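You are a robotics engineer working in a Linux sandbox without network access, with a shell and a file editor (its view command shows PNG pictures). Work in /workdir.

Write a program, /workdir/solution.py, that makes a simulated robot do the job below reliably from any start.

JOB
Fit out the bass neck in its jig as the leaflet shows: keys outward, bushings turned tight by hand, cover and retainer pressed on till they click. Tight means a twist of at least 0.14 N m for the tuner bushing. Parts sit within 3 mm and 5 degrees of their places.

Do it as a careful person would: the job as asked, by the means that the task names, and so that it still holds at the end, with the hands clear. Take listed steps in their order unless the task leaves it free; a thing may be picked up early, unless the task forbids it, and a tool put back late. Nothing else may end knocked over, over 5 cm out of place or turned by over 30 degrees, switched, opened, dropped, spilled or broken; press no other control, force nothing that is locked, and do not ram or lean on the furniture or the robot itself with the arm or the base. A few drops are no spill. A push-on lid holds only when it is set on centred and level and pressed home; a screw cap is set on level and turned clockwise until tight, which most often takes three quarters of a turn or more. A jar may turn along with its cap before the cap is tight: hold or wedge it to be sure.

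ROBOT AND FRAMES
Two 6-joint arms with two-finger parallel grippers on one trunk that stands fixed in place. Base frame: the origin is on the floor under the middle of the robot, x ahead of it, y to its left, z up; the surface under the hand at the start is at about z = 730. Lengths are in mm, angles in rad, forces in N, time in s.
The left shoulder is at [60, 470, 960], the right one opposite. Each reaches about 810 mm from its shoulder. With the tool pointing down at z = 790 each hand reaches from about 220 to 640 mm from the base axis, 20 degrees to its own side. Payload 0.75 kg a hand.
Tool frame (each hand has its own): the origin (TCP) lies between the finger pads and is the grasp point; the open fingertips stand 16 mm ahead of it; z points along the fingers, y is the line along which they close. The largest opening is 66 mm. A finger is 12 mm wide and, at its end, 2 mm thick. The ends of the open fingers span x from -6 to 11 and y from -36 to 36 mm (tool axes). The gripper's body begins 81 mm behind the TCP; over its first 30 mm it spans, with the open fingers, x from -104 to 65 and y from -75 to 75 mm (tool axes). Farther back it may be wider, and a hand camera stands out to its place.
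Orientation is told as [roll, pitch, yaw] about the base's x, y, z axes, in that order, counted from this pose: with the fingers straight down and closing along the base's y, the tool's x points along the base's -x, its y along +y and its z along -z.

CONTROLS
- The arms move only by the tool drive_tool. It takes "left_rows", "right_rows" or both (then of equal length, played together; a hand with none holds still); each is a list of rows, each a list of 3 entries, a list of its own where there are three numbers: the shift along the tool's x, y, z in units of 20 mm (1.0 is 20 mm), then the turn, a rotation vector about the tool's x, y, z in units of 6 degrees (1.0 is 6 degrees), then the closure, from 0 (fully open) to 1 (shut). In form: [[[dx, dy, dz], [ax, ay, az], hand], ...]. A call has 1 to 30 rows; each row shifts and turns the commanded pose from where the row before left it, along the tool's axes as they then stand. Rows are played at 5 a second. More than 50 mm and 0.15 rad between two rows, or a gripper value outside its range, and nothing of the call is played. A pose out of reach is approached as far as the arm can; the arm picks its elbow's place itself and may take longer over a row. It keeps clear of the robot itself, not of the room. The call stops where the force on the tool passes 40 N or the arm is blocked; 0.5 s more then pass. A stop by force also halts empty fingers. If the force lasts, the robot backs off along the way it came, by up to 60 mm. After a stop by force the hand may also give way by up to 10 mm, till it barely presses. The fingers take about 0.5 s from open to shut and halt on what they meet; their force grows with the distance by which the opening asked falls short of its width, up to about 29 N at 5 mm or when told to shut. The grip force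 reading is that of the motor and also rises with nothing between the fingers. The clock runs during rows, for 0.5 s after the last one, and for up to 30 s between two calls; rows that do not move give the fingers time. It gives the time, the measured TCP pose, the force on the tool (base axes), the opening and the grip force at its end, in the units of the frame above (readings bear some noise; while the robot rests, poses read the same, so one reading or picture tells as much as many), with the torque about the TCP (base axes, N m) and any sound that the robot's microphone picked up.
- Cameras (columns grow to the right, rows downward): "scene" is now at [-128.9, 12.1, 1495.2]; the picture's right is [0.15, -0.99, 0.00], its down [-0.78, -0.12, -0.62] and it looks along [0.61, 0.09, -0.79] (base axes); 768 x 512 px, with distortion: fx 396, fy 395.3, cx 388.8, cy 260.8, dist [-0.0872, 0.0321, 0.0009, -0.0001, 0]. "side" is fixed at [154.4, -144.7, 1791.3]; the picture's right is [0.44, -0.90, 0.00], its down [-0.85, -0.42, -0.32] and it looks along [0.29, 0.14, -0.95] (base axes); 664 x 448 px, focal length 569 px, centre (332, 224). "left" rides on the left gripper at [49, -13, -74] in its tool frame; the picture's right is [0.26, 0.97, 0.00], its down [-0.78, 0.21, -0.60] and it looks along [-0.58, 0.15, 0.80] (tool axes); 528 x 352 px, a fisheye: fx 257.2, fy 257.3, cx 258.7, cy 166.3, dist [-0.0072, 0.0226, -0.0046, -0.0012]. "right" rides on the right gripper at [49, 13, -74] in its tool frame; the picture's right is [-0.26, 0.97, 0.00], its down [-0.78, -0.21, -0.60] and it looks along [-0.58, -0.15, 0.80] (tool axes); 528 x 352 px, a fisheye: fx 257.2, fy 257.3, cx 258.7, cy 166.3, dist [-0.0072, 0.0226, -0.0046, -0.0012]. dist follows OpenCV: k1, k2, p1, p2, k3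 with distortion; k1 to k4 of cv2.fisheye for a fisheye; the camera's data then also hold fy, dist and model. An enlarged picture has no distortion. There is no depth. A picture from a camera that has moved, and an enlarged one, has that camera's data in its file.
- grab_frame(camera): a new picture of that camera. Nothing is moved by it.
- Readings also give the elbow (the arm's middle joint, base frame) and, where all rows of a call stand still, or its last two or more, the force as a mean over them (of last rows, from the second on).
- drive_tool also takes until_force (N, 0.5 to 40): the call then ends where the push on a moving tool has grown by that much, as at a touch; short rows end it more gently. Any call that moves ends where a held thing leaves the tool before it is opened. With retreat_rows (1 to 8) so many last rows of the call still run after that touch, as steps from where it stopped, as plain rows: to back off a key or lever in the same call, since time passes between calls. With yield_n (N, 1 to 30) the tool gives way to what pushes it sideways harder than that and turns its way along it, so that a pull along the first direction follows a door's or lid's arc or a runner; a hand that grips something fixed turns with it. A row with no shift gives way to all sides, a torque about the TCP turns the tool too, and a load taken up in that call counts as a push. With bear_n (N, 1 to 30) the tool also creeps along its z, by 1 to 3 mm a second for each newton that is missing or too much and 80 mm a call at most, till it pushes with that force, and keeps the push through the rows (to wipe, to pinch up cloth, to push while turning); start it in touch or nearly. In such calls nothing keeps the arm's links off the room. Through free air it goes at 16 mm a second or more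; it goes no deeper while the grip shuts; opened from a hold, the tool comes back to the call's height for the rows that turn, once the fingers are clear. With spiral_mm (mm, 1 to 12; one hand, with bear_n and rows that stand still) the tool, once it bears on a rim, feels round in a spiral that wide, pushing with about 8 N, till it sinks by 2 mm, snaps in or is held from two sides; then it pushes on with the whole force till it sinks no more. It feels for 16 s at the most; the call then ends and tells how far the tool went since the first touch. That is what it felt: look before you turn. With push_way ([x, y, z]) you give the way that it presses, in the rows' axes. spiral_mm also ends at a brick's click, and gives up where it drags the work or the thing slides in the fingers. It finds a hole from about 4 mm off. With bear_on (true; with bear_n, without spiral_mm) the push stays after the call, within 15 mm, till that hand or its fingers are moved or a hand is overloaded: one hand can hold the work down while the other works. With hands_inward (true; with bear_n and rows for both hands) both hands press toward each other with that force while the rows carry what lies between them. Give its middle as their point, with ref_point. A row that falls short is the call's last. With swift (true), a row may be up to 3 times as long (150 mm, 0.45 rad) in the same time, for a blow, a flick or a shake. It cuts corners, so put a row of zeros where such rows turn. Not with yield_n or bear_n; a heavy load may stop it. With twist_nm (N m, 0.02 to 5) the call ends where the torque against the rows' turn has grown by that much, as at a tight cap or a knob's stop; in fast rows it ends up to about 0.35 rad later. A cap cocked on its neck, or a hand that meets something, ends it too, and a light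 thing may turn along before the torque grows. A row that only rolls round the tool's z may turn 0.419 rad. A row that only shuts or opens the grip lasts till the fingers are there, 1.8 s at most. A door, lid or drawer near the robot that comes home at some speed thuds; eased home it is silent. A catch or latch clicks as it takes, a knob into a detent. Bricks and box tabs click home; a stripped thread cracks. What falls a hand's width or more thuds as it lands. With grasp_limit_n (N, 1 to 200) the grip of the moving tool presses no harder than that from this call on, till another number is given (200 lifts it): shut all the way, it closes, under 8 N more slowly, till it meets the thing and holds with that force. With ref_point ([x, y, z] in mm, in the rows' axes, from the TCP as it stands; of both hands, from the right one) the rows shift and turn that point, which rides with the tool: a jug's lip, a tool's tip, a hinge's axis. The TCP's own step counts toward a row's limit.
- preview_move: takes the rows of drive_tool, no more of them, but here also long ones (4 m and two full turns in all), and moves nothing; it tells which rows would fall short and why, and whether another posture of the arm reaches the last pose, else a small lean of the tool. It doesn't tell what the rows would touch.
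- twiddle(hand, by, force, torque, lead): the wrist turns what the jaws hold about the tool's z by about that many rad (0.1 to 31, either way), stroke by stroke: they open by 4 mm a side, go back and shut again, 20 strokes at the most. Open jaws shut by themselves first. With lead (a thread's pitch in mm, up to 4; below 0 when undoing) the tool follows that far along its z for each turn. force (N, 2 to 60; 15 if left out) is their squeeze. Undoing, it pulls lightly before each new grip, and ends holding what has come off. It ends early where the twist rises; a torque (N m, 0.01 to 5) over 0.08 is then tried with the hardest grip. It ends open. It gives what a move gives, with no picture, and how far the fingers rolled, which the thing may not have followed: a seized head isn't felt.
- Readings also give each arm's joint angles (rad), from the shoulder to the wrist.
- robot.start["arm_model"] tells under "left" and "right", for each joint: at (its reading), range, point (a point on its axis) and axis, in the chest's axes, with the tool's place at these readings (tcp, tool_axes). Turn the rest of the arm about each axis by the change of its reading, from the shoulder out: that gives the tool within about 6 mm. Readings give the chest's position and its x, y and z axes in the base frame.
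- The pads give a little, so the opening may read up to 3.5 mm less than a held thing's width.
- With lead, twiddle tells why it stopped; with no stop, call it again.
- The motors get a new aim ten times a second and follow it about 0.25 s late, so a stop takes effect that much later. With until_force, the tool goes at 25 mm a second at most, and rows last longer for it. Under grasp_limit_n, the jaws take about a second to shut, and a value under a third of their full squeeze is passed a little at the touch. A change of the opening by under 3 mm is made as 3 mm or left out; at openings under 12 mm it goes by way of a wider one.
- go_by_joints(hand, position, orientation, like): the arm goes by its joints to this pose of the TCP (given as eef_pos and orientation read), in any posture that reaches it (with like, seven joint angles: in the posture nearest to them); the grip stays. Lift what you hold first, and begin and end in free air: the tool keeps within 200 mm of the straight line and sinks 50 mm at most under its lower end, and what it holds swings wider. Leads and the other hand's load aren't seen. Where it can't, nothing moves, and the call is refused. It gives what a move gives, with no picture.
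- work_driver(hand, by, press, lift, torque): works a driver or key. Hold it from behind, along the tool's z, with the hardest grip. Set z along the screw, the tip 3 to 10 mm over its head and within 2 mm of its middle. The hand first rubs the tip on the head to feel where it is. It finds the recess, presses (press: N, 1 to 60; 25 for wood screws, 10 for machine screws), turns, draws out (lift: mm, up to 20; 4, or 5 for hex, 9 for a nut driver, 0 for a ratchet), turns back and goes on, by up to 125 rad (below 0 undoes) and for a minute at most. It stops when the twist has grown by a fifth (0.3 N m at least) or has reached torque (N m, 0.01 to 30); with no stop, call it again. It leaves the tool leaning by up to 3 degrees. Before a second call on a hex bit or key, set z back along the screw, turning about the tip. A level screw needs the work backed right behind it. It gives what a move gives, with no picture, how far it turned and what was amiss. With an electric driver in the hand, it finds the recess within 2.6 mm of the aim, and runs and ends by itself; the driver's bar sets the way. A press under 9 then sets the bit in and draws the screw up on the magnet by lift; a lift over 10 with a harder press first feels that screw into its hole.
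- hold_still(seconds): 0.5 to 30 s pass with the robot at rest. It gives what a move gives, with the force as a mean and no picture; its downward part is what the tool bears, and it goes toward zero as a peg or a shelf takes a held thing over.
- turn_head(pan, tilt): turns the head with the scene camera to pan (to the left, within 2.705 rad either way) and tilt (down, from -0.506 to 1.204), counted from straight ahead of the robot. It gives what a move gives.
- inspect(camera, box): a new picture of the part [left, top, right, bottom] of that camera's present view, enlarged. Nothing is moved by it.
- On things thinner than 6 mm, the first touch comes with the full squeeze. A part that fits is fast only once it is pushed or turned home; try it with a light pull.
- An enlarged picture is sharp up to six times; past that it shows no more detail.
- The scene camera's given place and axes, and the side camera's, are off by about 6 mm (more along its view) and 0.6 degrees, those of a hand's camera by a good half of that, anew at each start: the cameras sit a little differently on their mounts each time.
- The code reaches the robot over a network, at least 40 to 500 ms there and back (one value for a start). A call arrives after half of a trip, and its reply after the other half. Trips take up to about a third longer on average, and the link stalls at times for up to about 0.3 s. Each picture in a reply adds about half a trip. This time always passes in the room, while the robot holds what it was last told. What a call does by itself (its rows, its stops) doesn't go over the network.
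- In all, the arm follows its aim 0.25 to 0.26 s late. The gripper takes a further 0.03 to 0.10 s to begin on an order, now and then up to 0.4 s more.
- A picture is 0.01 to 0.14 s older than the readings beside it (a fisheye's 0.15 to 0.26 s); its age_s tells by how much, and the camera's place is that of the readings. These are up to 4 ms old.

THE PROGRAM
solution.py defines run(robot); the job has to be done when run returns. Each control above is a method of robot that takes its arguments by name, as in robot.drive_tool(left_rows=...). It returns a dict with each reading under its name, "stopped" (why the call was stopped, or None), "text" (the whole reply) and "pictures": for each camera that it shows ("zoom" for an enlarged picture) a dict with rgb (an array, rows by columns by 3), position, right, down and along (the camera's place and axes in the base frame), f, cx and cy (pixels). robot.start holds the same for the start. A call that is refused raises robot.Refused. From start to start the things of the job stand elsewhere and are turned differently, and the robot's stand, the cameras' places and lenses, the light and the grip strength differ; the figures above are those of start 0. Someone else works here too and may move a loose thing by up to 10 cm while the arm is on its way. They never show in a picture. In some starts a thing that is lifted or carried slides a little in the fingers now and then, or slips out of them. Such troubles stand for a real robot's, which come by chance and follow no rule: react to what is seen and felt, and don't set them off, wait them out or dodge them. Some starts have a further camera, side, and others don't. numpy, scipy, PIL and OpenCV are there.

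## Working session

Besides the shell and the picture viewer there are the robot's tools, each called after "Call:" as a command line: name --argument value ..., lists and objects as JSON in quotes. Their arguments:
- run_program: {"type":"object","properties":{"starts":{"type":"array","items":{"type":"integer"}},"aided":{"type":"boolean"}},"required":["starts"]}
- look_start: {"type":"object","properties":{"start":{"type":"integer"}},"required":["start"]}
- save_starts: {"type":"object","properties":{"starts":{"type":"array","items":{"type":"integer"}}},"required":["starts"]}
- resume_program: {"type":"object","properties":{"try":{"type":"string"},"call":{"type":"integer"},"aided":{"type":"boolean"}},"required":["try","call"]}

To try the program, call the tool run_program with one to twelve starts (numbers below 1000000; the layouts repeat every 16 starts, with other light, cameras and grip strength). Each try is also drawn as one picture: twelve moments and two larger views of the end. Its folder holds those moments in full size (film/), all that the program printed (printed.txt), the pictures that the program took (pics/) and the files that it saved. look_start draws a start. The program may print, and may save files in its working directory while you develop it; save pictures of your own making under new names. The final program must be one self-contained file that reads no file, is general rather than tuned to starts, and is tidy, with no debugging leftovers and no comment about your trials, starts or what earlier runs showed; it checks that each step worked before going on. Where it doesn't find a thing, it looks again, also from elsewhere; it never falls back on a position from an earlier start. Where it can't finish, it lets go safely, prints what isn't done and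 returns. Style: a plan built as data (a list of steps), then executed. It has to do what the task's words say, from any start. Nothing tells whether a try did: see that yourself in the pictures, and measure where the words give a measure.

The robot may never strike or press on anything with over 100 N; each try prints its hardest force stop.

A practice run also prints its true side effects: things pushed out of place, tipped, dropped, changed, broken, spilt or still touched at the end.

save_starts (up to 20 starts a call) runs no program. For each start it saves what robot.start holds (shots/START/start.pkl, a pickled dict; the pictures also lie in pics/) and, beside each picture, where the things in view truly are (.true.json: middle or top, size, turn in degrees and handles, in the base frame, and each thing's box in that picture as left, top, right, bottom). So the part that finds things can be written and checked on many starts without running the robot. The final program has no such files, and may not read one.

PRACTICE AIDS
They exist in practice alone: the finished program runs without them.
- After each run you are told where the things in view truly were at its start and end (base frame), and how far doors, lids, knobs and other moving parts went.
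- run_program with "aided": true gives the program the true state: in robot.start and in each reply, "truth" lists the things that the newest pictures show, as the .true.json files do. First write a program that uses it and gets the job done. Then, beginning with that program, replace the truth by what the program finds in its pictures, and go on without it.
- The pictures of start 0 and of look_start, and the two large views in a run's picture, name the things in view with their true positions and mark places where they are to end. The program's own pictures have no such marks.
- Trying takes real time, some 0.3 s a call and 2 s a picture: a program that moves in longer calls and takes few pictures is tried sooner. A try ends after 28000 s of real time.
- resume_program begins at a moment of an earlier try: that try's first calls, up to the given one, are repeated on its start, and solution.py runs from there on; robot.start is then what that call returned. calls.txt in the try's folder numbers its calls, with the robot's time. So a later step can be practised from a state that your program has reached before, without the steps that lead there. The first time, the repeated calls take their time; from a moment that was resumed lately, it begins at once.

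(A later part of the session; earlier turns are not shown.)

```bash
cd /workdir && cat src/e_parts.py src/h_cell.py
```

```text
# --------------------------------------------------------------------- parts
# The kit's frame has its origin on the mat under the middle of the neck as it is delivered,
# y along the neck toward its heel and x toward the jig.

TABLE_X, TABLE_Z = -82.0, -10.0
MAT = (-64.0, 457.0, -488.0, 348.0)
JIG_X, POCKET_Z, PLATE_Z, NECK_Z = 145.85, 12.0, 16.3, 27.0
HEAD_Z, SLOT_Z, BOARD_Z, NECK_BALANCE = 15.2, 21.7, 27.0, 22.0
FACE_Z = NECK_Z + HEAD_Z
HOLES = [(23.0, -200.3), (23.0, -252.3), (23.0, -304.3), (-23.0, -238.3), (-23.0, -290.3)]
NUT_Y, COVER_Y, RETAINER_XY = -123.0, -162.2, (-13.0, -200.3)
POST_TOP, WASHER_Z, TUBE_Z, HEX_Z, TAB_Z, PIN_Z = 51.5, 2.0, 10.5, 16.8, 6.5, 8.7
WASHER_PEGS = [(72.0, 6.0 + 56 * k) for k in range(5)]
BUSHING_PEGS = [(64.0, -392.2), (108.0, -448.2), (152.0, -392.2), (196.0, -448.2), (240.0, -392.2)]
NUT_TRAY, COVER_FRAME, RETAINER_BLOCK = (-8.0, -392.2), (-16.0, -448.2), (42.0, -448.2)
LEAFLET = np.vstack([ring(rectangle(266, 455, -436, -6), 0), ring(rectangle(418, 455, -436, -6), 268)])
UNSEEN = (0, 0, 0)


def around(centre, half_x, half_y, radius=0.0):
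    return rectangle(centre[0] - half_x, centre[0] + half_x, centre[1] - half_y, centre[1] + half_y, radius)


def hexagon(across):
    a = np.arange(6) * np.pi / 3
    return across / np.sqrt(3) * np.c_[np.cos(a), np.sin(a)]


def kit_shape():
    """The mat with its holders, the jig and the leaflet."""
    shape = Shape(2.5)
    shape.prism(rectangle(TABLE_X, 700, -1000, 900), TABLE_Z - 40, TABLE_Z, UNSEEN)
    shape.prism(rectangle(*MAT), TABLE_Z, 0, (0, 0, 0.3))
    shape.prism(rectangle(JIG_X - 37.6, JIG_X + 37.6, -188, 325, 6), 0, POCKET_Z, (0, 0, 0.4))
    shape.prism(rectangle(JIG_X - 45.9, JIG_X + 45.9, -330.2, -178.3, 6), 0, PLATE_Z, (0, 0, 1), 1)
    for x, y in HOLES:
        shape.mark(around((JIG_X + x, y - np.sign(x) * 2.5), 13.35, 15.85), PLATE_Z, bright=-1)
    shape.prism(rectangle(JIG_X - 32, JIG_X + 32, 270.3, 314.9), POCKET_Z, NECK_Z, (0.5, 0.5, 1))
    wall = np.array([[31.2, POCKET_Z], [38.1, POCKET_Z], [38.1, 40.4], [34.5, 40.4], [31.2, 36.4]])
    for s, ends in ((1, (312.2, 273.2)), (-1, (273.2, 312.2))):
        shape.loft(*[np.c_[JIG_X + s * wall[:, 0], np.full(5, y), wall[:, 1]] for y in ends])
    shape.prism(around(NUT_TRAY, 28.4, 8.95, 2), 0, 4.4, (0, 0, 1), 1)
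    shape.prism(around(COVER_FRAME, 7, 13.5, 1), 0, 9.3, UNSEEN)
    shape.prism(around(RETAINER_BLOCK, 6.95, 6.95, 2), 0, 9.3, (0, 0, 1), 1)
    for x, y in BUSHING_PEGS:
        shape.prism(circle(4.1, x, y, 12), 0, 7.9, (0, 0.5, 1), 1)
    for x, y in WASHER_PEGS:
        shape.prism(circle(7.2, x, y, 12), 0, 8, UNSEEN).prism(circle(5.05, x, y, 12), 8, 11.2, (0, 0, 1), 1)
    return shape.loft(*np.split(LEAFLET, 2), UNSEEN).done()


def neck_half_width(y):
    return 22.4 + 8.0 * (y + 119.9) / 449.2


def neck_shape():
    shape = Shape(2.5)
    tip = rounded([[-41.7, -310.5], [41.7, -331], [41.7, -179], [-41.7, -205.3]], 6)[:10]
    outline = np.vstack([tip, [[41.7, -179], [22.6, -145.3], [-22.6, -145.3], [-41.7, -205.3]]])
    shape.prism(outline, 0, HEAD_Z, (0, 0, 1))
    for x, y in HOLES:
        shape.mark(circle(7.33, x, y), HEAD_Z, bright=-1)
    shape.mark(circle(2.3, *RETAINER_XY, 12), HEAD_Z, bright=-1).mark(around((0, COVER_Y), 3.8, 9.35), HEAD_Z, bright=-1)
    shape.loft(ring(rectangle(-22.6, 22.6, -145.3, -126.1), HEAD_Z), ring(rectangle(-22.5, 22.5, -129, -126.1), 25), UNSEEN)
    shape.prism(rectangle(-22.5, 22.5, -145.3, -119.9), 0, HEAD_Z, UNSEEN)
    shape.prism(rectangle(-22.5, 22.5, -126.1, -119.9), HEAD_Z, SLOT_Z, UNSEEN)
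    shape.prism(np.array([[-22.3, -119.9], [22.3, -119.9], [30.3, 329.3], [-30.3, 329.3]]), 0, BOARD_Z, (0, 0, 0.4))
    for y in -120.1 + 635.4 * (1 - 2 ** (-np.arange(1, 22) / 12)):
        w = neck_half_width(y) - 1.5
        for s in (1, -1):
            shape.line((-w, y + 1.05 * s, BOARD_Z + 0.7), (w, y + 1.05 * s, BOARD_Z + 0.7), Z, Z, weight=0.4, bright=-s)
    return shape.done()


def tuner_shape():
    """Its origin is under the post; the key points along x."""
    def shaft(radius, x0, x1):
        return [np.c_[np.full(12, x), circle(radius, -11.4, 9, 12)] for x in (x0, x1)]

    key = np.array([[31.8, -6.6], [47, -15.1], [55.5, -12.1], [55.5, 12.1], [47, 15.1], [31.8, 6.6]]) - (0, 11.4)
    shape = Shape(1.5)
    shape.prism(circle(12.9, n=32), 0, 15, (0.3, 0.3, 1)).prism(rectangle(-12.8, 12.8, -17.9, -5.2, 2.5), 0, 15, (0.3, 0.3, 1))
    shape.prism(circle(6.8), 15, 18.7, (0.3, 0, 0.5)).prism(circle(4.6), 18.7, 40, (0, 1, 0))
    shape.prism(circle(3.6), 40, 47, UNSEEN).prism(circle(4.7), 47, 50.5, (0, 1, 0.5))
    shape.loft(ring(circle(4.7), 50.5), ring(circle(3.6), POST_TOP), (0, 0, 1))
    shape.loft(*shaft(4.2, 12, 16.7), (0, 0.5, 0.3)).loft(*shaft(2.5, 16.7, 33), (0, 0.5, 0))
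    return shape.prism(rounded(key, 3), 6.5, 11.4, (0.2, 0, 1)).done()


def washer_shape():
    shape = Shape(1.0).prism(circle(10.75, n=32), 0, 1.5, (0.3, 0, 0.5))
    shape.loft(ring(circle(10.75, n=32), 1.5), ring(circle(10.25, n=32), WASHER_Z), (0, 0, 1))
    return shape.mark(circle(6.3), WASHER_Z).done()


def bushing_shape():
    shape = Shape(1.0).prism(circle(5.9), 0, TUBE_Z, (0.5, 0.5, 0)).prism(hexagon(18.9), TUBE_Z, HEX_Z, (0.5, 0.3, 1))
    shape.prism(circle(9.3), HEX_Z, 17.4, (0, 0, 1))
    return shape.mark(circle(5.0), 17.4).mark(circle(5.0), 0, face=-Z).done()


def nut_shape():
    shape = Shape(1.0).prism(around((0, 0), 22.5, 2.5), 0, 9, (0.5, 0.5, 1))
    for x, side in itertools.product(np.arange(-2, 3) * 9.0, (1, -1)):
        shape.line((x + 0.7 * side, -2.5, 9), (x + 0.7 * side, 2.5, 9), Z, Z)
    return shape.done()


def cover_shape():
    """Its wide end points along y."""
    def outline(less):
        narrow, wide, half = 5.85 - less, 10.8 - less, 15.4 - less
        return rounded([[-narrow, -half], [narrow, -half], [wide, half], [-wide, half]], 2.5 - less)

    shape = Shape(1.0).prism(around((0, 0), 2.8, 8.4), 0, TAB_Z, (0.5, 0.5, 0))
    shape.prism(outline(0), TAB_Z, 9.7, (1, 0, 0.3))
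    return shape.loft(ring(outline(0), 9.7), ring(outline(0.6), 10.3), (0, 0, 0.7)).done()


def retainer_shape():
    shape = Shape(1.0).loft(ring(circle(1.2, n=12), 0.2), ring(circle(2.0, n=12), 1.0), (0.5, 0.5, 0))
    shape.prism(circle(2.0, n=12), 1.0, PIN_Z, (0, 1, 0)).prism(circle(4.6, n=16), PIN_Z, 11.4, (0.4, 0.5, 0))
    shape.prism(circle(8.0), 11.4, 17.2, (1, 1, 0.5))
    return shape.loft(ring(circle(8.0), 17.2), ring(circle(7.0), 18.4), (0, 0, 0.6)).done()


def finger_shape(side):
    """One finger in the tool's frame, with the hand shut."""
    def section(x0, x1, y0, y1, z):
        return ring(rectangle(x0, x1, *sorted((side * y0, side * y1))), z)

    shape = Shape(1.5).loft(section(-21.7, 19.3, 5.5, 27, -40), section(-1.5, 8.9, 0, 0.7, 16), (0, 1, 1))
    return shape.loft(section(-29, 27, 7, 30, -81), section(-29, 27, 5.5, 27, -40), UNSEEN).done()


def palm_shape():
    """The gripper's body and its camera in the tool's frame, with some room round them."""
    shape = Shape(12).prism(rectangle(-108, 69, -79, 79), -200, -77)
    return shape.prism(rectangle(30, 72, -36, 36), -77, -63).done()


SHAPES = {"kit": kit_shape(), "neck": neck_shape(), "tuner": tuner_shape(), "washer": washer_shape(),
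          "bushing": bushing_shape(), "nut": nut_shape(), "cover": cover_shape(), "retainer": retainer_shape(),
          "finger": finger_shape(1), "thumb": finger_shape(-1), "palm": palm_shape()}
# ------------------------------------------------------------ the workplace

PARKING = {"left": tool_at((300, 600, 950), 0.3), "right": tool_at((300, -640, 950), -0.3)}
LANDMARKS = {"left": np.array([JIG_X - 60, 270, 20]), "right": np.array([JIG_X, -270, 16])}
# Ways to cross the table: at least so high, and drawn in so far toward the shoulder.
DETOURS = ((-50, 0), (70, 0), (100, 0), (100, 70), (140, 0), (140, 70), (140, 140), (200, 0), (200, 70), (200, 140), (280, 0), (280, 100))
# The least share of its edges by which a thing is recognised.
FAINTEST = {"neck": 0.55, "tuner": 0.4, "washer": 0.4, "bushing": 0.4, "nut": 0.4, "cover": 0.4, "retainer": 0.3}
ASTRAY = spread(2.2, 1.5, 0.2, 0.4)
STANCES = ((130, 0, 0), (100, 30, 10), (80, -60, 0), (70, -30, 40), (70, 60, 35), (70, 90, -10), (80, -90, 20))


def fingers_at(width):
    """Each finger's shape with its pose in the tool's frame."""
    return [(SHAPES["finger"], at(0, width / 2, 0)), (SHAPES["thumb"], at(0, -width / 2, 0))]


def hand_at(width):
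    return fingers_at(width) + [(SHAPES["palm"], np.eye(4))]


def room_between(one, T, two, U, cap):
    """About how far apart two shapes are at these poses, if less than cap."""
    if length(apply(T, one.middle) - apply(U, two.middle)) > one.radius + two.radius + cap:
        return cap
    relative = inv(U) @ T
    cap = two.clearance(apply(relative, one.corners), cap).min()
    return one.clearance(apply(inv(relative), two.corners), cap).min()


class Thing:
    """Something whose pose the belief holds: in the kit's frame, or in that of the hand that has it."""

    def __init__(self, kind, belief, T, cov):
        self.kind, self.shape, self.belief = kind, SHAPES[kind], belief
        self.fitted = self.sure = False
        self.put(T, cov)

    def put(self, T, cov, holder=None):
        self.holder = holder
        self.belief.set(self, T, cov)

    @property
    def T(self):
        return self.holder.tool @ self.belief[self] if self.holder else self.belief[self]

    @property
    def centre(self):
        return apply(self.T, self.shape.middle)


class Cell:
    """The robot with what it knows of the kit."""

    def __init__(self, robot):
        self.robot, self.belief = robot, Belief()
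        self.arms = {hand: Arm(robot, hand, self.belief) for hand in SIDE}
        self.kit = Thing("kit", self.belief, np.eye(4), spread(0.03, 0.03, 0.01, 0.01))
        self.things, self.kit_place, self.grips_tried = [self.kit], None, []

    @property
    def clicks(self):
        """How many parts have been heard to click in, and not to pop out again."""
        return sum(arm.clicks for arm in self.arms.values())

    def parts(self, kind, fitted=False):
        return [thing for thing in self.things if thing.kind == kind and thing.fitted == fitted]

    def room(self, tool, width, own=None, carried=False, cap=25.0):
        """How near a hand comes to anything but its own part, which it may be carrying."""
        movers = hand_at(width) + ([(own.shape, self.belief[own])] if carried else [])
        for thing in self.things:
            if thing is not own:
                T = thing.T
                for shape, place in movers:
                    cap = room_between(shape, tool @ place, thing.shape, T, cap)
        return cap

    def clearance(self, points, own, cap):
        """How far each of these points, which lie close together, is from all but one thing, if less than cap."""
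        return np.min([thing.shape.clearance(apply(inv(thing.T), points), cap) for thing in self.things
                       if thing is not own and length(thing.centre - points[0]) < thing.shape.radius + 70], 0)

    def roomy(self, places, part):
        """The poses of those level places that have room for a part."""
        probes = np.vstack([ring(circle(r, n=16), h) for r in (1.0, 12.0, 24.0) for h in (8.0, 25.0)])
        return [at(*place) for place in places if self.clearance(probes + place, part, 8.0).min() > 6]

    def travel(self, arm, T, step=45.0):
        """Take a hand to T by the lowest way that is clear, after the other has made room."""
        for other in self.arms.values():
            if other is not arm and not other.parked:
                self.park(other)
        self.cross(arm, T, step)
        arm.parked = False

    def park(self, arm):
        if self.kit_place is not None:
            self.cross(arm, arm.base @ PARKING[arm.hand])
        arm.jump(arm.base @ PARKING[arm.hand])
        arm.parked = True

    def park_both(self):
        for arm in self.arms.values():
            if not arm.parked:
                self.park(arm)

    def allow_drift(self, size):
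        """The mat and what is fitted may have crept by about so many millimetres."""
        for arm in self.arms.values():
            self.belief.fade((arm.hand, "base"), 1.0, about(np.zeros(3), arm.base, np.array([1, 1, 0.1, 0, 0, 0.1]) * size))
        for thing in self.things:
            if thing.fitted:
                self.belief.fade(thing, 1.0, spread(0.15, 0.1, 0.02, 0.03))

    def cross(self, arm, T, step=45.0):
        def room(tool):
            return self.room(tool, arm.width, arm.held, bool(arm.held))

        ends = [arm.tool, T]
        least = [room(end) - 1.0 for end in ends]
        rises = [next((h for h in range(0, 60, 8) if room(shifted(end, h * Z)) > 14), 60) for end in ends]
        near = length(gap(*ends) * (1, 1, 0, 100, 100, 100)) < 8
        best = (-np.inf, None)
        for level, pull in DETOURS:
            first, last = [arm.raised(end, max(rise * (not near), level - end[2, 3])) for end, rise in zip(ends, rises)]
            inner = [arm.raised(arm.place_of(first + share * (last - first)), 0.0, pull) for share in (0.25, 0.75) if pull]
            corners, spare = [arm.q, first, *inner, last, arm.joints(T)], np.inf
            for tool in map(arm.place_of, arm.paced(corners, 20.0)):
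                need = min([20.0] + [start + 0.15 * length(tool[:3, 3] - end[:3, 3]) for start, end in zip(least, ends)])
                spare = min(spare, room(tool) - need, elbow_room(arm.hand, inv(arm.base) @ tool) - 12)
                if spare < best[0] + 0.5:
                    break
            else:
                best = (spare, corners)
            if spare >= 0:
                break
        arm.follow(arm.paced(best[1], step))
        if not arm.synced:
            arm.jump(T)

    def easiest(self, arms, poses_for, fits):
        """The arm and pose that cost least, of those that pass a test; poses_for gives an arm's poses and costs."""
        options = []
        for arm in arms:
            poses, costs = poses_for(arm)
            options += [(cost, arm, T) for T, cost in zip(poses, costs + arm.strain(poses) + arm.parked) if cost < np.inf]
        for _, arm, T in sorted(options, key=lambda option: option[0]):
            if fits(T):
                return arm, T
        raise Trouble("a place is out of reach")

    def vantage(self, target, distance=60.0, swing=0.0, tilt=-10.0, arms=None, lowest=0.0):
        """An arm and a clear pose from which its camera looks at a point, if possible swung and tilted so."""
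        def poses_for(arm):
            grid = np.array(list(itertools.product(range(-90, 91, 15), range(-30, 56, 5), (0, 30, 70))))
            poses = [tool_at(target, arm.heading(target) + a * DEG, b * DEG) @ at(20 + 0.4 * (distance + c), 0, -distance - c)
                     for a, b, c in grid]
            return np.array(poses), (((grid - (swing, tilt, 0)) / (30, 15, 25)) ** 2).sum(1)

        return self.easiest(arms or self.arms.values(), poses_for,
                            lambda T: self.room(shifted(T, -lowest * Z), OPENING) > 18)

    def hand_view(self, arm, target, size):
        """A picture from a hand's camera: so many pixels round a target, enlarged, or with no size, all."""
        if size is None:
            reply = self.robot.grab_frame(camera=arm.hand)
        else:
            whole = View(self.robot.start["pictures"][arm.hand])
            whole.T = arm.tool @ self.belief[arm.hand, "mount"]
            middle = np.clip(whole.project(target), size / 2, whole.size - size / 2)
            box = np.r_[middle - size / 2, middle + size / 2].round().astype(int)
            reply = self.robot.inspect(camera=arm.hand, box=box.tolist())
        return self.placed(View(next(iter(reply["pictures"].values()))), arm)

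    def placed(self, view, arm):
        nominal = chain(arm.hand, arm.q)[0] @ mount(arm.hand)
        view.arm, view.turn = arm, pose(nominal[:3, :3].T @ view.T[:3, :3])
        self.aim_view(view)
        return view

    def aim_view(self, view):
        """Give a hand's picture its best known pose and blank out the fingers."""
        arm = view.arm
        view.T = arm.tool @ self.belief[arm.hand, "mount"] @ view.turn
        view.blind[:] = 0
        for shape, place in fingers_at(arm.width):
            for _, _, corners in shape.solids:
                view.blank(apply(arm.tool @ place, corners))

    def seen_slopes(self, view, thing):
        """How the place at which a view shows a thing depends on the entries of the belief."""
        arm, point = view.arm, thing.T[:3, 3]
        slopes = {thing: both(thing.holder.tool[:3, :3]) if thing.holder else np.eye(6),
                  (arm.hand, "mount"): -carry(view.eye, point) @ both(arm.tool[:3, :3])}
        for mover, sign in ((arm, -1), (thing.holder, 1)):
            for key, slope in (mover.slopes(point) if mover else {}).items():
                slopes[key] = slopes.get(key, 0) + sign * slope
        return slopes

    def measure(self, view, thing, least, slide=None, shape=None, slider=None):
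        """Look for a thing where it is expected, and learn from it. If it fits badly there, look as far off
        as it, or another entry of the belief, may have slid."""
        slopes, prior, slider = self.seen_slopes(view, thing), thing.T, slider or thing
        cov = self.belief.doubt(slopes) + spread(0.03, 0.03, 0.01, 0.01)
        others = [(other.shape, other.T) for other in self.things if other is not thing]
        fit = match(view, shape or thing.shape, prior, cov, others)
        if slide is not None and fit.score < 0.85 and (slider is thing or fit.span > 350):
            wider = cov + slopes[slider] @ slide @ slopes[slider].T
            other = match(view, thing.shape, prior, wider, others)
            if other.score > (max(least, fit.score + 0.07) if slider is thing else max(0.72, fit.score + 0.12)):
                fit, cov = other, wider
                self.belief.fade(slider, 1.0, slide)
        fit.found = fit.score > least and fit.span > 120
        if fit.found:
            ray, error = np.r_[fit.T[:3, 3] - view.eye, 0, 0, 0], 0.15 / thing.shape.radius
            trust = np.linalg.inv(np.eye(6) + fit.information @ (np.outer(ray, ray) + np.diag([0, 0, 0, 9, 9, 1])) * error ** 2)
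            drive = (fit.information + np.linalg.inv(3 * cov)) @ gap(prior, fit.T)
            self.belief.learn(slopes, trust @ fit.information, trust @ drive)
            self.aim_view(view)
        return fit

    def bearings(self, arm, target, size=220, but=None):
        """Take a picture toward a point and learn from the fixed things in it where the hand is."""
        view = self.hand_view(arm, target, size)
        doubt = ASTRAY
        for thing in self.things:
            near = thing.kind == "tuner" and thing.fitted and length((thing.T[:3, 3] - target)[:2]) < 20
            if (near or thing.kind in ("kit", "neck")) and thing is not but:
                fit = self.measure(view, thing, 0.55, None if near else doubt, slider=(arm.hand, "local"))
                doubt = None if fit.score > 0.75 and fit.span > 350 else doubt
        return view

    def look(self, arm, target, part, slide=None, size=220):
        """Whether a picture toward a point shows the part."""
        view = self.bearings(arm, target, size, part)
        return self.measure(view, part, FAINTEST[part.kind], slide).found

    def face(self, target, *stance, arms=None):
        """Take a hand to a vantage on a point."""
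        arm, T = self.vantage(target, *stance, arms=arms)
        arm.closure = 0.0
        self.travel(arm, T)
        return arm

    def visit(self, target, *stance, arms=None, size=220):
        return self.bearings(self.face(target, *stance, arms=arms), target, size)

    def measure_fingers(self, arm):
        """Learn from the open fingers how the camera sits on the hand."""
        shape = joined(fingers_at(arm.width))
        view = self.hand_view(arm, apply(arm.tool, (2, 0, 0)), 264)
        view.T, view.blind[:] = self.belief[arm.hand, "mount"] @ view.turn, 0
        slopes = {(arm.hand, "mount"): -carry(view.eye, np.zeros(3))}
        cov = self.belief.doubt(slopes)
        fit = max((refine([view], shape, at(*shift), np.eye(4), cov, blurs=(8.0, 4.0, 2.0, 1.0))
                   for shift in itertools.product((-3.5, 0, 3.5), repeat=3)), key=lambda fit: fit.score)
        self.belief.learn(slopes, fit.information, (fit.information + np.linalg.inv(cov)) @ gap(np.eye(4), fit.T))

    def orient(self, arm):
        """Learn an arm's errors by looking at the jig and the neck from many sides."""
        scene = joined([(thing.shape, thing.T) for thing in self.things if thing.kind in ("kit", "neck")])
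        target, found = LANDMARKS[arm.hand], []
        arm.start_over(inv(self.kit_place))
        arm.grip(OPENING)
        self.measure_fingers(arm)
        for stance in STANCES:
            self.face(target, *stance, arms=[arm])
            view = self.hand_view(arm, target, None if sum(found) < 2 else 340)
            found.append(self.measure(view, self.kit, 0.55, shape=scene).found)
            if found.count(False) > 2:
                raise Trouble(f"the {arm.hand} hand's camera does not make out the jig")
        arm.oriented = True
```

```bash
cd /workdir && cat src/j_survey.py
```

```text
# ------------------------------------------------------------- finding things

# The kinds of loose parts, with about the area in square millimetres that each shows.
LOOSE = {"tuner": 1100, "washer": 250, "bushing": 185, "nut": 300, "cover": 450, "retainer": 150}
LEANS = [rz(2 * np.pi * k / n) @ ry(tilt * DEG) @ Z for tilt, n in ((18, 6), (36, 10)) for k in range(n)]
TILES = [np.array([x, y, 0.0]) for x in (-35, 115, 265, 415) for y in range(-540, 461, 200)]
TILE_HALF, TILE_PIXELS, MAT_HEIGHT = (80, 105), np.array([64, 43]), 740.0


class Chart:
    """The edges of a view by their direction, laid out on a level grid a little above a point."""

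    def __init__(self, view, foot, half, pixel, margin):
        self.view, self.centre, self.pixel = view, foot + 8 * Z, pixel
        self.half, self.margin = (np.array(half) / pixel).astype(int), int(margin / pixel)
        dx, dy = (cv2.Sobel(view.image, -1, *order) / 8 for order in ((1, 0), (0, 1)))
        xx, yy, xy = (dx * dx).sum(2), (dy * dy).sum(2), (dx * dy).sum(2)
        contrast = ((xx + yy) / 2 + np.hypot((xx - yy) / 2, xy)) / (2.5 + 0.05 * view.image.mean(2)) ** 2
        strength, angle = view.gate * contrast / (1 + contrast), np.arctan2(2 * xy, xx - yy)
        xs, ys = (np.arange(-n, n + 1) * pixel for n in self.half + self.margin)
        uv = view.project(self.centre + np.stack(np.meshgrid(xs, ys, 0.0, indexing="ij"), -1)[:, :, 0])
        slack = np.ones((1 + 2 * int(0.6 * pixel * view.f[0] / length(view.eye - self.centre) + 0.5),) * 2)
        maps = np.array([view.sample(uv, cv2.dilate(strength * np.maximum(np.cos(angle - k * np.pi / 4), 0) ** 2, slack))
                         for k in range(8)])
        self.maps = (maps - 0.6 * maps.mean(0)) * view.within(uv)

    def scores(self, shape, T):
        """How well the edges fit a shape at T, for each shift on the grid; both main directions have to fit."""
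        trace, eye = Trace(self.view, shape, T, most=90), self.view.eye
        rays = apply(T, trace.points) - eye
        cells = (eye + rays * (self.centre[2] - eye[2]) / rays[:, 2:] - self.centre)[:, :2] / self.pixel
        cells = np.clip(cells.round().astype(int) + self.margin, 0, 2 * self.margin)
        doubled = (trace.normals @ (1, 1j)) ** 2
        turns = (np.angle(doubled) * 4 / np.pi).round().astype(int) % 8
        crosswise = ((doubled * np.conj(doubled @ trace.span)).real < 0).astype(int)
        totals, (rows, columns) = np.zeros((2, *(2 * self.half + 1)), np.float32), 2 * self.half + 1
        for (i, j), k, half, span in zip(cells, turns, crosswise, trace.span):
            cv2.scaleAdd(self.maps[k, i:i + rows, j:j + columns], span, totals[half], totals[half])
        means = totals / (np.bincount(crosswise, trace.span, 2)[:, None, None] + 1e-6).astype(np.float32)
        return 0.7 * means.min(0) + 0.3 * means.max(0)

    def best(self, shape, poses, count, least):
        """The best places for a shape in one of these poses, each with its score."""
        scores = np.array([self.scores(shape, T) for T in poses])
        top = scores.max(0)
        peaks = np.argwhere((top >= cv2.dilate(top, np.ones((13, 13)))) & (top > least))
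        return [(top[i, j], shifted(poses[scores[:, i, j].argmax()], np.r_[((i, j) - self.half) * self.pixel, 0]))
                for i, j in sorted(peaks, key=lambda peak: -top[tuple(peak)])[:count]]


def outlines(view, shape, foot, half):
    """The best places for a large shape that lies flat near a point."""
    middle = shape.rows[:, :3].mean(0) * (1, 1, 0)
    poses = [at(*foot, turn) @ at(*-middle) for turn in np.arange(0, 360, 1.5) * DEG]
    return [T for _, T in Chart(view, foot, half, 4.0, 600).best(shape, poses, 3, 0.0)]


def narrowed(views, shape, T, cov, known=()):
    """A shape's fit to several views, one after the other."""
    backed = span = 0.0
    for view in views:
        fit = match(view, shape, T, cov + spread(0.2, 0.2, 0.02, 0.02), known)
        if fit.score > 0.4 and fit.span > 150:
            drive = (fit.information + np.linalg.inv(3 * cov)) @ gap(T, fit.T)
            cov = np.linalg.inv(np.linalg.inv(cov) + fit.information)
            T = nudged(T, cov @ drive)
        backed, span = backed + fit.score * fit.span, span + fit.span
    return Fit(T, np.linalg.inv(cov), backed / (span + 1e-9), span)


def turnings(kind, up, foot):
    """Poses of a shape that rests at a point, turned all round in steps that suit its size."""
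    shape = SHAPES[kind]
    period = 2 * np.pi / (KINDS[kind].folds if abs(up[2]) == 1 else 1)
    count = int(np.ceil(period / np.clip(4 / shape.radius, 3 * DEG, 20 * DEG)))
    return [at(*foot, period * k / count) @ resting(shape, up) for k in range(count)]


def square(size):
    return np.ones((2 * int(size / 2) + 1,) * 2, np.uint8)


def shades(view):
    """How grey and how black each pixel is, as the parts look from afar."""
    logs = np.log(view.image + 14)
    tint = logs - logs.mean(2, keepdims=True)
    return (1 / (1 + ((tint * tint).sum(2) / 0.15 ** 2) ** 3),
            (tint[..., 0] > tint[..., 1]) / (1 + (view.image.max(2) / 55) ** 8))


def sift(view, foot):
    """Keep only the edges beside grey or black."""
    scale = view.f[0] / length(view.eye - foot)
    odd = cv2.erode(np.maximum(*shades(view)).astype(np.float32), np.ones((int(0.5 * scale + 1),) * 2))
    view.gate = cv2.dilate(odd, np.ones((2 * int(1.2 * scale + 0.5) + 1,) * 2))


def explain(view, known):
    """Make a view blind to the edges of known things."""
    for shape, T in known:
        trace = Trace(view, shape, T, [other for other in known if other[1] is not T], 4000)
        along = trace.normals[:, ::-1] * (1, -1) * trace.scale[:, None] * shape.step * 0.6
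        cv2.polylines(view.blind, np.stack([trace.uv - along, trace.uv + along], 1).round().astype(np.int32), False, 1, 3)


def foot_of(shape, T):
    """The point under a shape's middle at the height of its lowest corner."""
    return np.r_[apply(T, shape.middle)[:2], apply(T, shape.corners)[:, 2].min()]


def grounded(kind, T, eye, known):
    """A part seen at T, moved along the line of sight on to what bears it; and whether that is level there."""
    shape = SHAPES[kind]
    middle, foot = apply(T, shape.middle), foot_of(shape, T)[2]
    levels = [place[2, 3] + top for other, place in known if other is SHAPES["neck"] for top in (BOARD_Z, HEAD_Z)]
    for level in sorted(levels + [PLATE_Z, POCKET_Z, 0.0, TABLE_Z] + [8.0] * (kind == "washer"), reverse=True):
        shift = (eye - middle) * (level - foot) / (eye - middle)[2]
        under = np.r_[(middle + shift)[:2], level - 0.5]
        if any(other.inside(apply(inv(place), [under]))[0] for other, place in known):
            break
    return shifted(T, shift), np.abs(under[[0, 0, 1, 1]] - MAT).min() > 0.7 * shape.radius


class Sighting:
    """A part that a picture may show; worth is the length of its edges that is found beyond chance."""

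    def __init__(self, kind, view, fit, cov, level):
        self.kind, self.shape, self.view, self.cov, self.level = kind, SHAPES[kind], view, cov, level
        self.thing = None
        self.take(fit)

    def take(self, fit):
        self.T, self.score, self.worth = fit.T, fit.score, (fit.score - 0.25) * fit.span * (1 + 0.15 * self.level)
        self.foot = foot_of(self.shape, fit.T)


def sightings(view, foot, half, kinds, known, thorough):
    """What a sifted view may show of parts round a point: upright ones, or with more thoroughness
    also lying and then leaning ones."""
    chart = Chart(view, foot, half, 1.0, 70)
    if (chart.maps.max(0)[55:-55, 55:-55] > 0.4).sum() < 60:
        return []
    found = []
    for kind in kinds:
        shape, lies = SHAPES[kind], KINDS[kind].lies[:None if thorough else 1]
        leans = LEANS[:0 if thorough < 2 else None]
        guesses = [(*guess, k < len(lies)) for k, up in enumerate(lies + leans)
                   for guess in chart.best(shape, turnings(kind, up, foot), 6, 0.22)]
        for _, T, rests in sorted(guesses, key=lambda guess: -guess[0] - 0.03 * guess[2])[:12 + 6 * thorough]:
            T, level = grounded(kind, T, view.eye, known)
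            middle, level = apply(T, shape.middle), level and rests
            cov = about(middle, T, (1.5, 1.5, 0.2, 0.4, 0.4, 6) if level else (2, 2, 4, 6, 6, 6))
            if middle[0] > TABLE_X:
                fit = refine([view], shape, T, T, 3 * cov, known, (3.0, 2.0, 1.0))
                found.append(Sighting(kind, view, fit, cov, level))
    return found


def patches(view, foot, half, known, wanted):
    """Grey or black patches that nothing known accounts for, each taken for the likeliest kind of part."""
    scale, odd = view.f[0] / length(view.eye - foot), np.maximum(*shades(view)) > 0.5
    for shape, T in known:
        for _, _, corners in shape.solids[3 * (shape is SHAPES["kit"]):]:
            view.blank(apply(T, corners))
    odd = (odd & (cv2.dilate(view.blind, square(3 * scale)) == 0)).astype(np.uint8)
    odd = cv2.morphologyEx(cv2.morphologyEx(odd, cv2.MORPH_CLOSE, square(scale)), cv2.MORPH_OPEN, square(2.5 * scale))
    count, labels = cv2.connectedComponents(cv2.dilate(odd, square(8 * scale)))
    found = []
    for rows, columns in (np.nonzero((labels == k) & (odd > 0)) for k in range(1, count)):
        area, black = len(rows) / scale ** 2, np.median(view.image[rows, columns].max(1)) < 60
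        kind = min(LOOSE, key=lambda kind: abs(np.log(area / LOOSE[kind])) - 0.5 * (black and kind == "cover") - (kind in wanted))
        shape, ray = SHAPES[kind], view.T[:3, :3] @ np.r_[((columns.mean(), rows.mean()) - view.c) / view.f, 1]
        middle = view.eye + ray * (0.5 * shape.middle[2] - view.eye[2]) / ray[2]
        if area > 60 and (np.abs(middle - foot)[:2] < half).all() and middle[0] > MAT[0]:
            fit = Fit(at(*(middle - shape.middle)[:2], 0), None, 0.5, min(1.3 * area, 200))
            found.append(Sighting(kind, view, fit, spread(5, 5, 5, 5), False))
    return found


def distinct(seen, least):
    """The best of these sightings, each with edges of its own."""
    kept = []
    for one in sorted(seen, key=lambda one: -one.worth):
        if one.worth > least:
            eye = one.view.eye
            points = apply(one.T, one.shape.showing(apply(inv(one.T), eye))[::3, :3])
            taken = [other.shape.hides(apply(inv(other.T), points + (points - eye) * 0.2), apply(inv(other.T), eye), 1.5)
                     for other in kept]
            if np.sum(taken, 0).astype(bool).mean() < 0.3:
                kept.append(one)
    return kept


def credible(one, views, known):
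    """Whether edges of all directions back a sighting up, and it lies where a part can lie."""
    weakest = []
    for trace in (Trace(view, one.shape, one.T, known) for view in views):
        if len(trace.uv):
            facing = (trace.normals @ np.array(across(TURNS[:12]))[:, :2].T) ** 2 * trace.span[:, None]
            weakest.append((trace.support() @ facing / (facing.sum(0) + 1e-9)).min())
    corners = apply(one.T, one.shape.corners)
    sunk = one.T[2, 2] < 0.97 and min(shape.clearance(apply(inv(T), corners), 1.0).min() for shape, T in known) < -2.5
    backed = one.worth > 60 and one.score > FAINTEST[one.kind] + 0.08 and np.mean(weakest) > 0.6 * one.score
    return backed and one.foot[0] > TABLE_X and not sunk


def identified(views, foot, expected, others, known):
    """The part that several views show best round a point, be it of the expected kind or of another."""
    seen = []
    for kinds in ([expected], others):
        guesses = [one for view in views for one in sightings(view, foot, (25, 25), kinds, known, 2)]
        for one in sorted(guesses, key=lambda one: -one.worth)[:14]:
            fits = [refine(views, one.shape, one.T, one.T, 6 * one.cov, known, (12.0, 8.0, 5.0, 3.0, 1.5)[k:]) for k in (0, 3)]
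            one.take(max((narrowed(views, one.shape, fit.T, 0.1 * one.cov, known) for fit in fits), key=lambda fit: fit.score))
            seen += [one] * bool(credible(one, views, known) and (one.kind == expected or one.score > 0.52))
        seen.sort(key=lambda one: -one.worth * (1.5 if one.kind == expected else 1))
        if seen and seen[0].score > 0.55:
            break
    return seen


class Scout(Cell):
    """Finding the kit and its parts. Leads are sightings that no hand's camera has confirmed yet."""

    def __init__(self, robot):
        super().__init__(robot)
        self.leads, self.neck, self.white = [], None, None

    def known(self):
        return [(thing.shape, thing.T) for thing in self.things if thing.sure or thing.kind not in LOOSE]

    def forget(self, things):
        for thing in things:
            self.things.remove(thing)
            self.belief.forget(thing)

    def kit_fit(self, views, T, cov):
        return narrowed(views, self.kit.shape, T, cov, [(shape, T @ place) for shape, place in self.known()[1:]])

    def overview(self):
        """Find the kit with the head's camera; gives the whole picture and its enlarged tiles in the kit's frame,
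        with their colours set so that the jig's plate is a light grey."""
        before = [] if self.kit_place is None else [self.kit_place]
        for pan, tilt in ((0.0, 0.95), (0.3, 0.85), (-0.3, 0.85)):
            self.robot.turn_head(pan=pan, tilt=tilt)
            whole = View(self.robot.grab_frame(camera="scene")["pictures"]["scene"])
            places = before + outlines(whole, self.kit.shape, np.array([500, 0, MAT_HEIGHT]), (350, 450))
            fit = max((self.kit_fit([whole], T, spread(8, 8, 0.8, 1.5)) for T in places), key=lambda fit: fit.score)
            if fit.score > (0.3 if before else 0.45):
                break
        else:
            raise Trouble("the jig is not seen")
        views = [whole]
        for foot in TILES:
            middle = np.clip(whole.project(apply(fit.T, foot + 8 * Z)), TILE_PIXELS, whole.size - TILE_PIXELS)
            box = np.r_[middle - TILE_PIXELS, middle + TILE_PIXELS].round().astype(int)
            views.append(View(self.robot.inspect(camera="scene", box=box.tolist())["pictures"]["zoom"]))
        T = self.kit_fit(views + views, fit.T, spread(4, 6, 0.6, 0.6)).T
        upright = rot(np.cross(T[:3, 2], Z))
        self.place_kit(pose(upright @ T[:3, :3], whole.eye + upright @ (T[:3, 3] - whole.eye)))
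        for view in views:
            view.T = inv(T) @ view.T
        if self.white is None:
            self.white = np.median(whole.sample(whole.project([(JIG_X, y, PLATE_Z) for y in range(-320, -190, 5)])), 0)
        for view in views:
            view.image *= 205 / self.white
        return views

    def place_kit(self, T):
        """Tell the arms where the kit stands, unless they know that already."""
        if self.kit_place is None or length(gap(self.kit_place, T) * (1, 1, 0, 0, 0, 400)) > 4:
            self.kit_place = T
            for arm in self.arms.values():
                arm.start_over(inv(T))

    def place_neck(self, views):
        """Find the neck: flat on the mat, or else on whatever it has come to rest on."""
        shape, fits = SHAPES["neck"], []
        for height, doubts in ((0, (4, 4, 0.02, 0.003, 0.01, 1)), *((height, (5, 5, 8, 2, 8, 1)) for height in (20, 0, 40, 60))):
            fits += [narrowed(views, shape, T, about(apply(T, shape.middle), T, doubts), self.known()[:1])
                     for T in outlines(views[0], shape, np.array([60, 0, height]), (220, 160))]
            fit = max(fits, key=lambda fit: fit.score)
            if fit.score > 0.7:
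                break
        if fit.score < 0.45:
            raise Trouble("the neck is not seen")
        flat = abs(fit.T[2, 3]) < 1 and fit.T[2, 2] > np.cos(DEG)
        cov = spread(0.5, 0.1, 0.02, 0.1) if flat else spread(1, 1, 0.3, 0.15)
        if self.neck is None:
            self.neck = Thing("neck", self.belief, fit.T, cov)
            self.things.append(self.neck)
        self.neck.put(at(*fit.T[:2, 3], 0, yaw_of(fit.T)) if flat else fit.T, cov)
        self.neck.sure = True

    def survey(self):
        """Park the arms and find anew where the loose parts lie."""
        self.park_both()
        views = self.overview()
        self.forget([thing for thing in self.things if thing.kind in LOOSE and not thing.fitted])
        if self.neck is None or not self.neck.fitted:
            self.place_neck(views)
        known, seen = self.known(), []
        for view, foot in zip(views[1:], TILES):
            for corners in [LEAFLET] + [apply(self.neck.T, solid[2]) for solid in self.neck.shape.solids]:
                view.blank(corners)
            sift(view, foot)
            explain(view, known)
            seen += sightings(view, foot, TILE_HALF, list(filter(self.missing, LOOSE)), known, 0)
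        seen = distinct(seen, 12)
        known += [(one.shape, one.T) for one in seen if one.worth > 45]
        wanted = [kind for kind in LOOSE if sum(one.kind == kind and one.worth > 45 for one in seen) < self.missing(kind)]
        for view, foot in zip(views[1:], TILES):
            seen += patches(view, foot, TILE_HALF, known, wanted)
        seen = distinct(seen, 12)
        self.leads = seen
        for kind in LOOSE:
            for one in [one for one in seen if one.kind == kind and one.worth > 35][:self.missing(kind)]:
                one.thing = Thing(kind, self.belief, one.T, one.cov)
                self.things.append(one.thing)
        for arm in self.arms.values():
            if not arm.oriented:
                self.orient(arm)

    def missing(self, kind):
        return KINDS[kind].count - len(self.parts(kind, True))

    def unconfirmed(self):
        return [kind for kind in LOOSE if sum(part.sure for part in self.parts(kind)) < self.missing(kind)]

    def examine(self, kind, foot):
        """Look closely at a place, and put what is seen there in place of what was supposed."""
        known, views = self.known(), []
        for swing, tilt in ((0, -10), (75, 15)):
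            views.append(self.visit(foot + 10 * Z, 60 + 0.6 * SHAPES[kind].radius, swing, tilt))
            explain(views[-1], known)
            if len(views) == 1:
                seen = sorted(sightings(views[0], foot, (15, 15), [kind], known, 1), key=lambda one: -one.worth)
                if seen and seen[0].level and seen[0].score > 0.55 and seen[0].worth > 80 and not any(
                        one.worth > 0.75 * seen[0].worth and abs(one.T[2, 2] - seen[0].T[2, 2]) > 0.1 for one in seen):
                    break
        else:
            seen = identified(views, foot, kind, [other for other in self.unconfirmed() if other != kind], known)
        spots = [foot] + [one.foot for one in seen[:1]]
        spent = [lead for lead in self.leads if min(length((lead.foot - spot)[:2]) for spot in spots) < 12]
        self.leads = [lead for lead in self.leads if lead not in spent]
        self.forget([lead.thing for lead in spent if lead.thing])
        for one in seen[:1]:
            part = Thing(one.kind, self.belief, one.T, one.cov * (1.0 if one.level else 0.1))
            self.things.append(part)
            self.aim_view(views[-1])
            part.sure = self.measure(views[-1], part, FAINTEST[part.kind]).found
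            if part.sure:
                return part
            self.forget([part])

    def refind(self, part):
        """Look anew where a part was last; if it is gone from there, no loose part is trusted any more."""
        part.sure = False
        T = grounded(part.kind, part.T, part.centre + 1000 * Z, self.known())[0]
        try:
            found = part is not self.neck and self.examine(part.kind, foot_of(part.shape, T))
        finally:
            self.forget([part] * (part in self.things and part is not self.neck))
        if not found or found.kind != part.kind:
            self.leads = []
            for thing in self.things:
                thing.sure = thing.fitted

    def sweep(self):
        """Search the table with the hands' cameras."""
        known, seen = self.known(), []
        kinds = [kind for kind in LOOSE if len(self.parts(kind)) < self.missing(kind)]
        for foot in TILES[:18]:
            with contextlib.suppress(Trouble):
                view = self.visit(foot, 130, 0, -20, size=None)
                view.blank(LEAFLET)
                explain(view, known)
                seen += sightings(view, foot, TILE_HALF, kinds, known, 1)
        self.leads += distinct(seen, 12)

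    def find(self, kind):
        """A loose part of this kind that a hand's camera has confirmed."""
        for search, tries in ((None, 1), (self.survey, 6), (self.sweep, 10)):
            if search:
                search()
            for k in range(tries + 1):
                for part in reversed(self.parts(kind)):
                    if part.sure:
                        return part
                if self.leads and k < tries:
                    lead = max(self.leads, key=lambda lead: lead.worth * (5 if lead.kind == kind else 0.1 if lead.thing else 1))
                    self.examine(lead.kind, lead.foot)
        raise Trouble(f"no {kind} is found")
```

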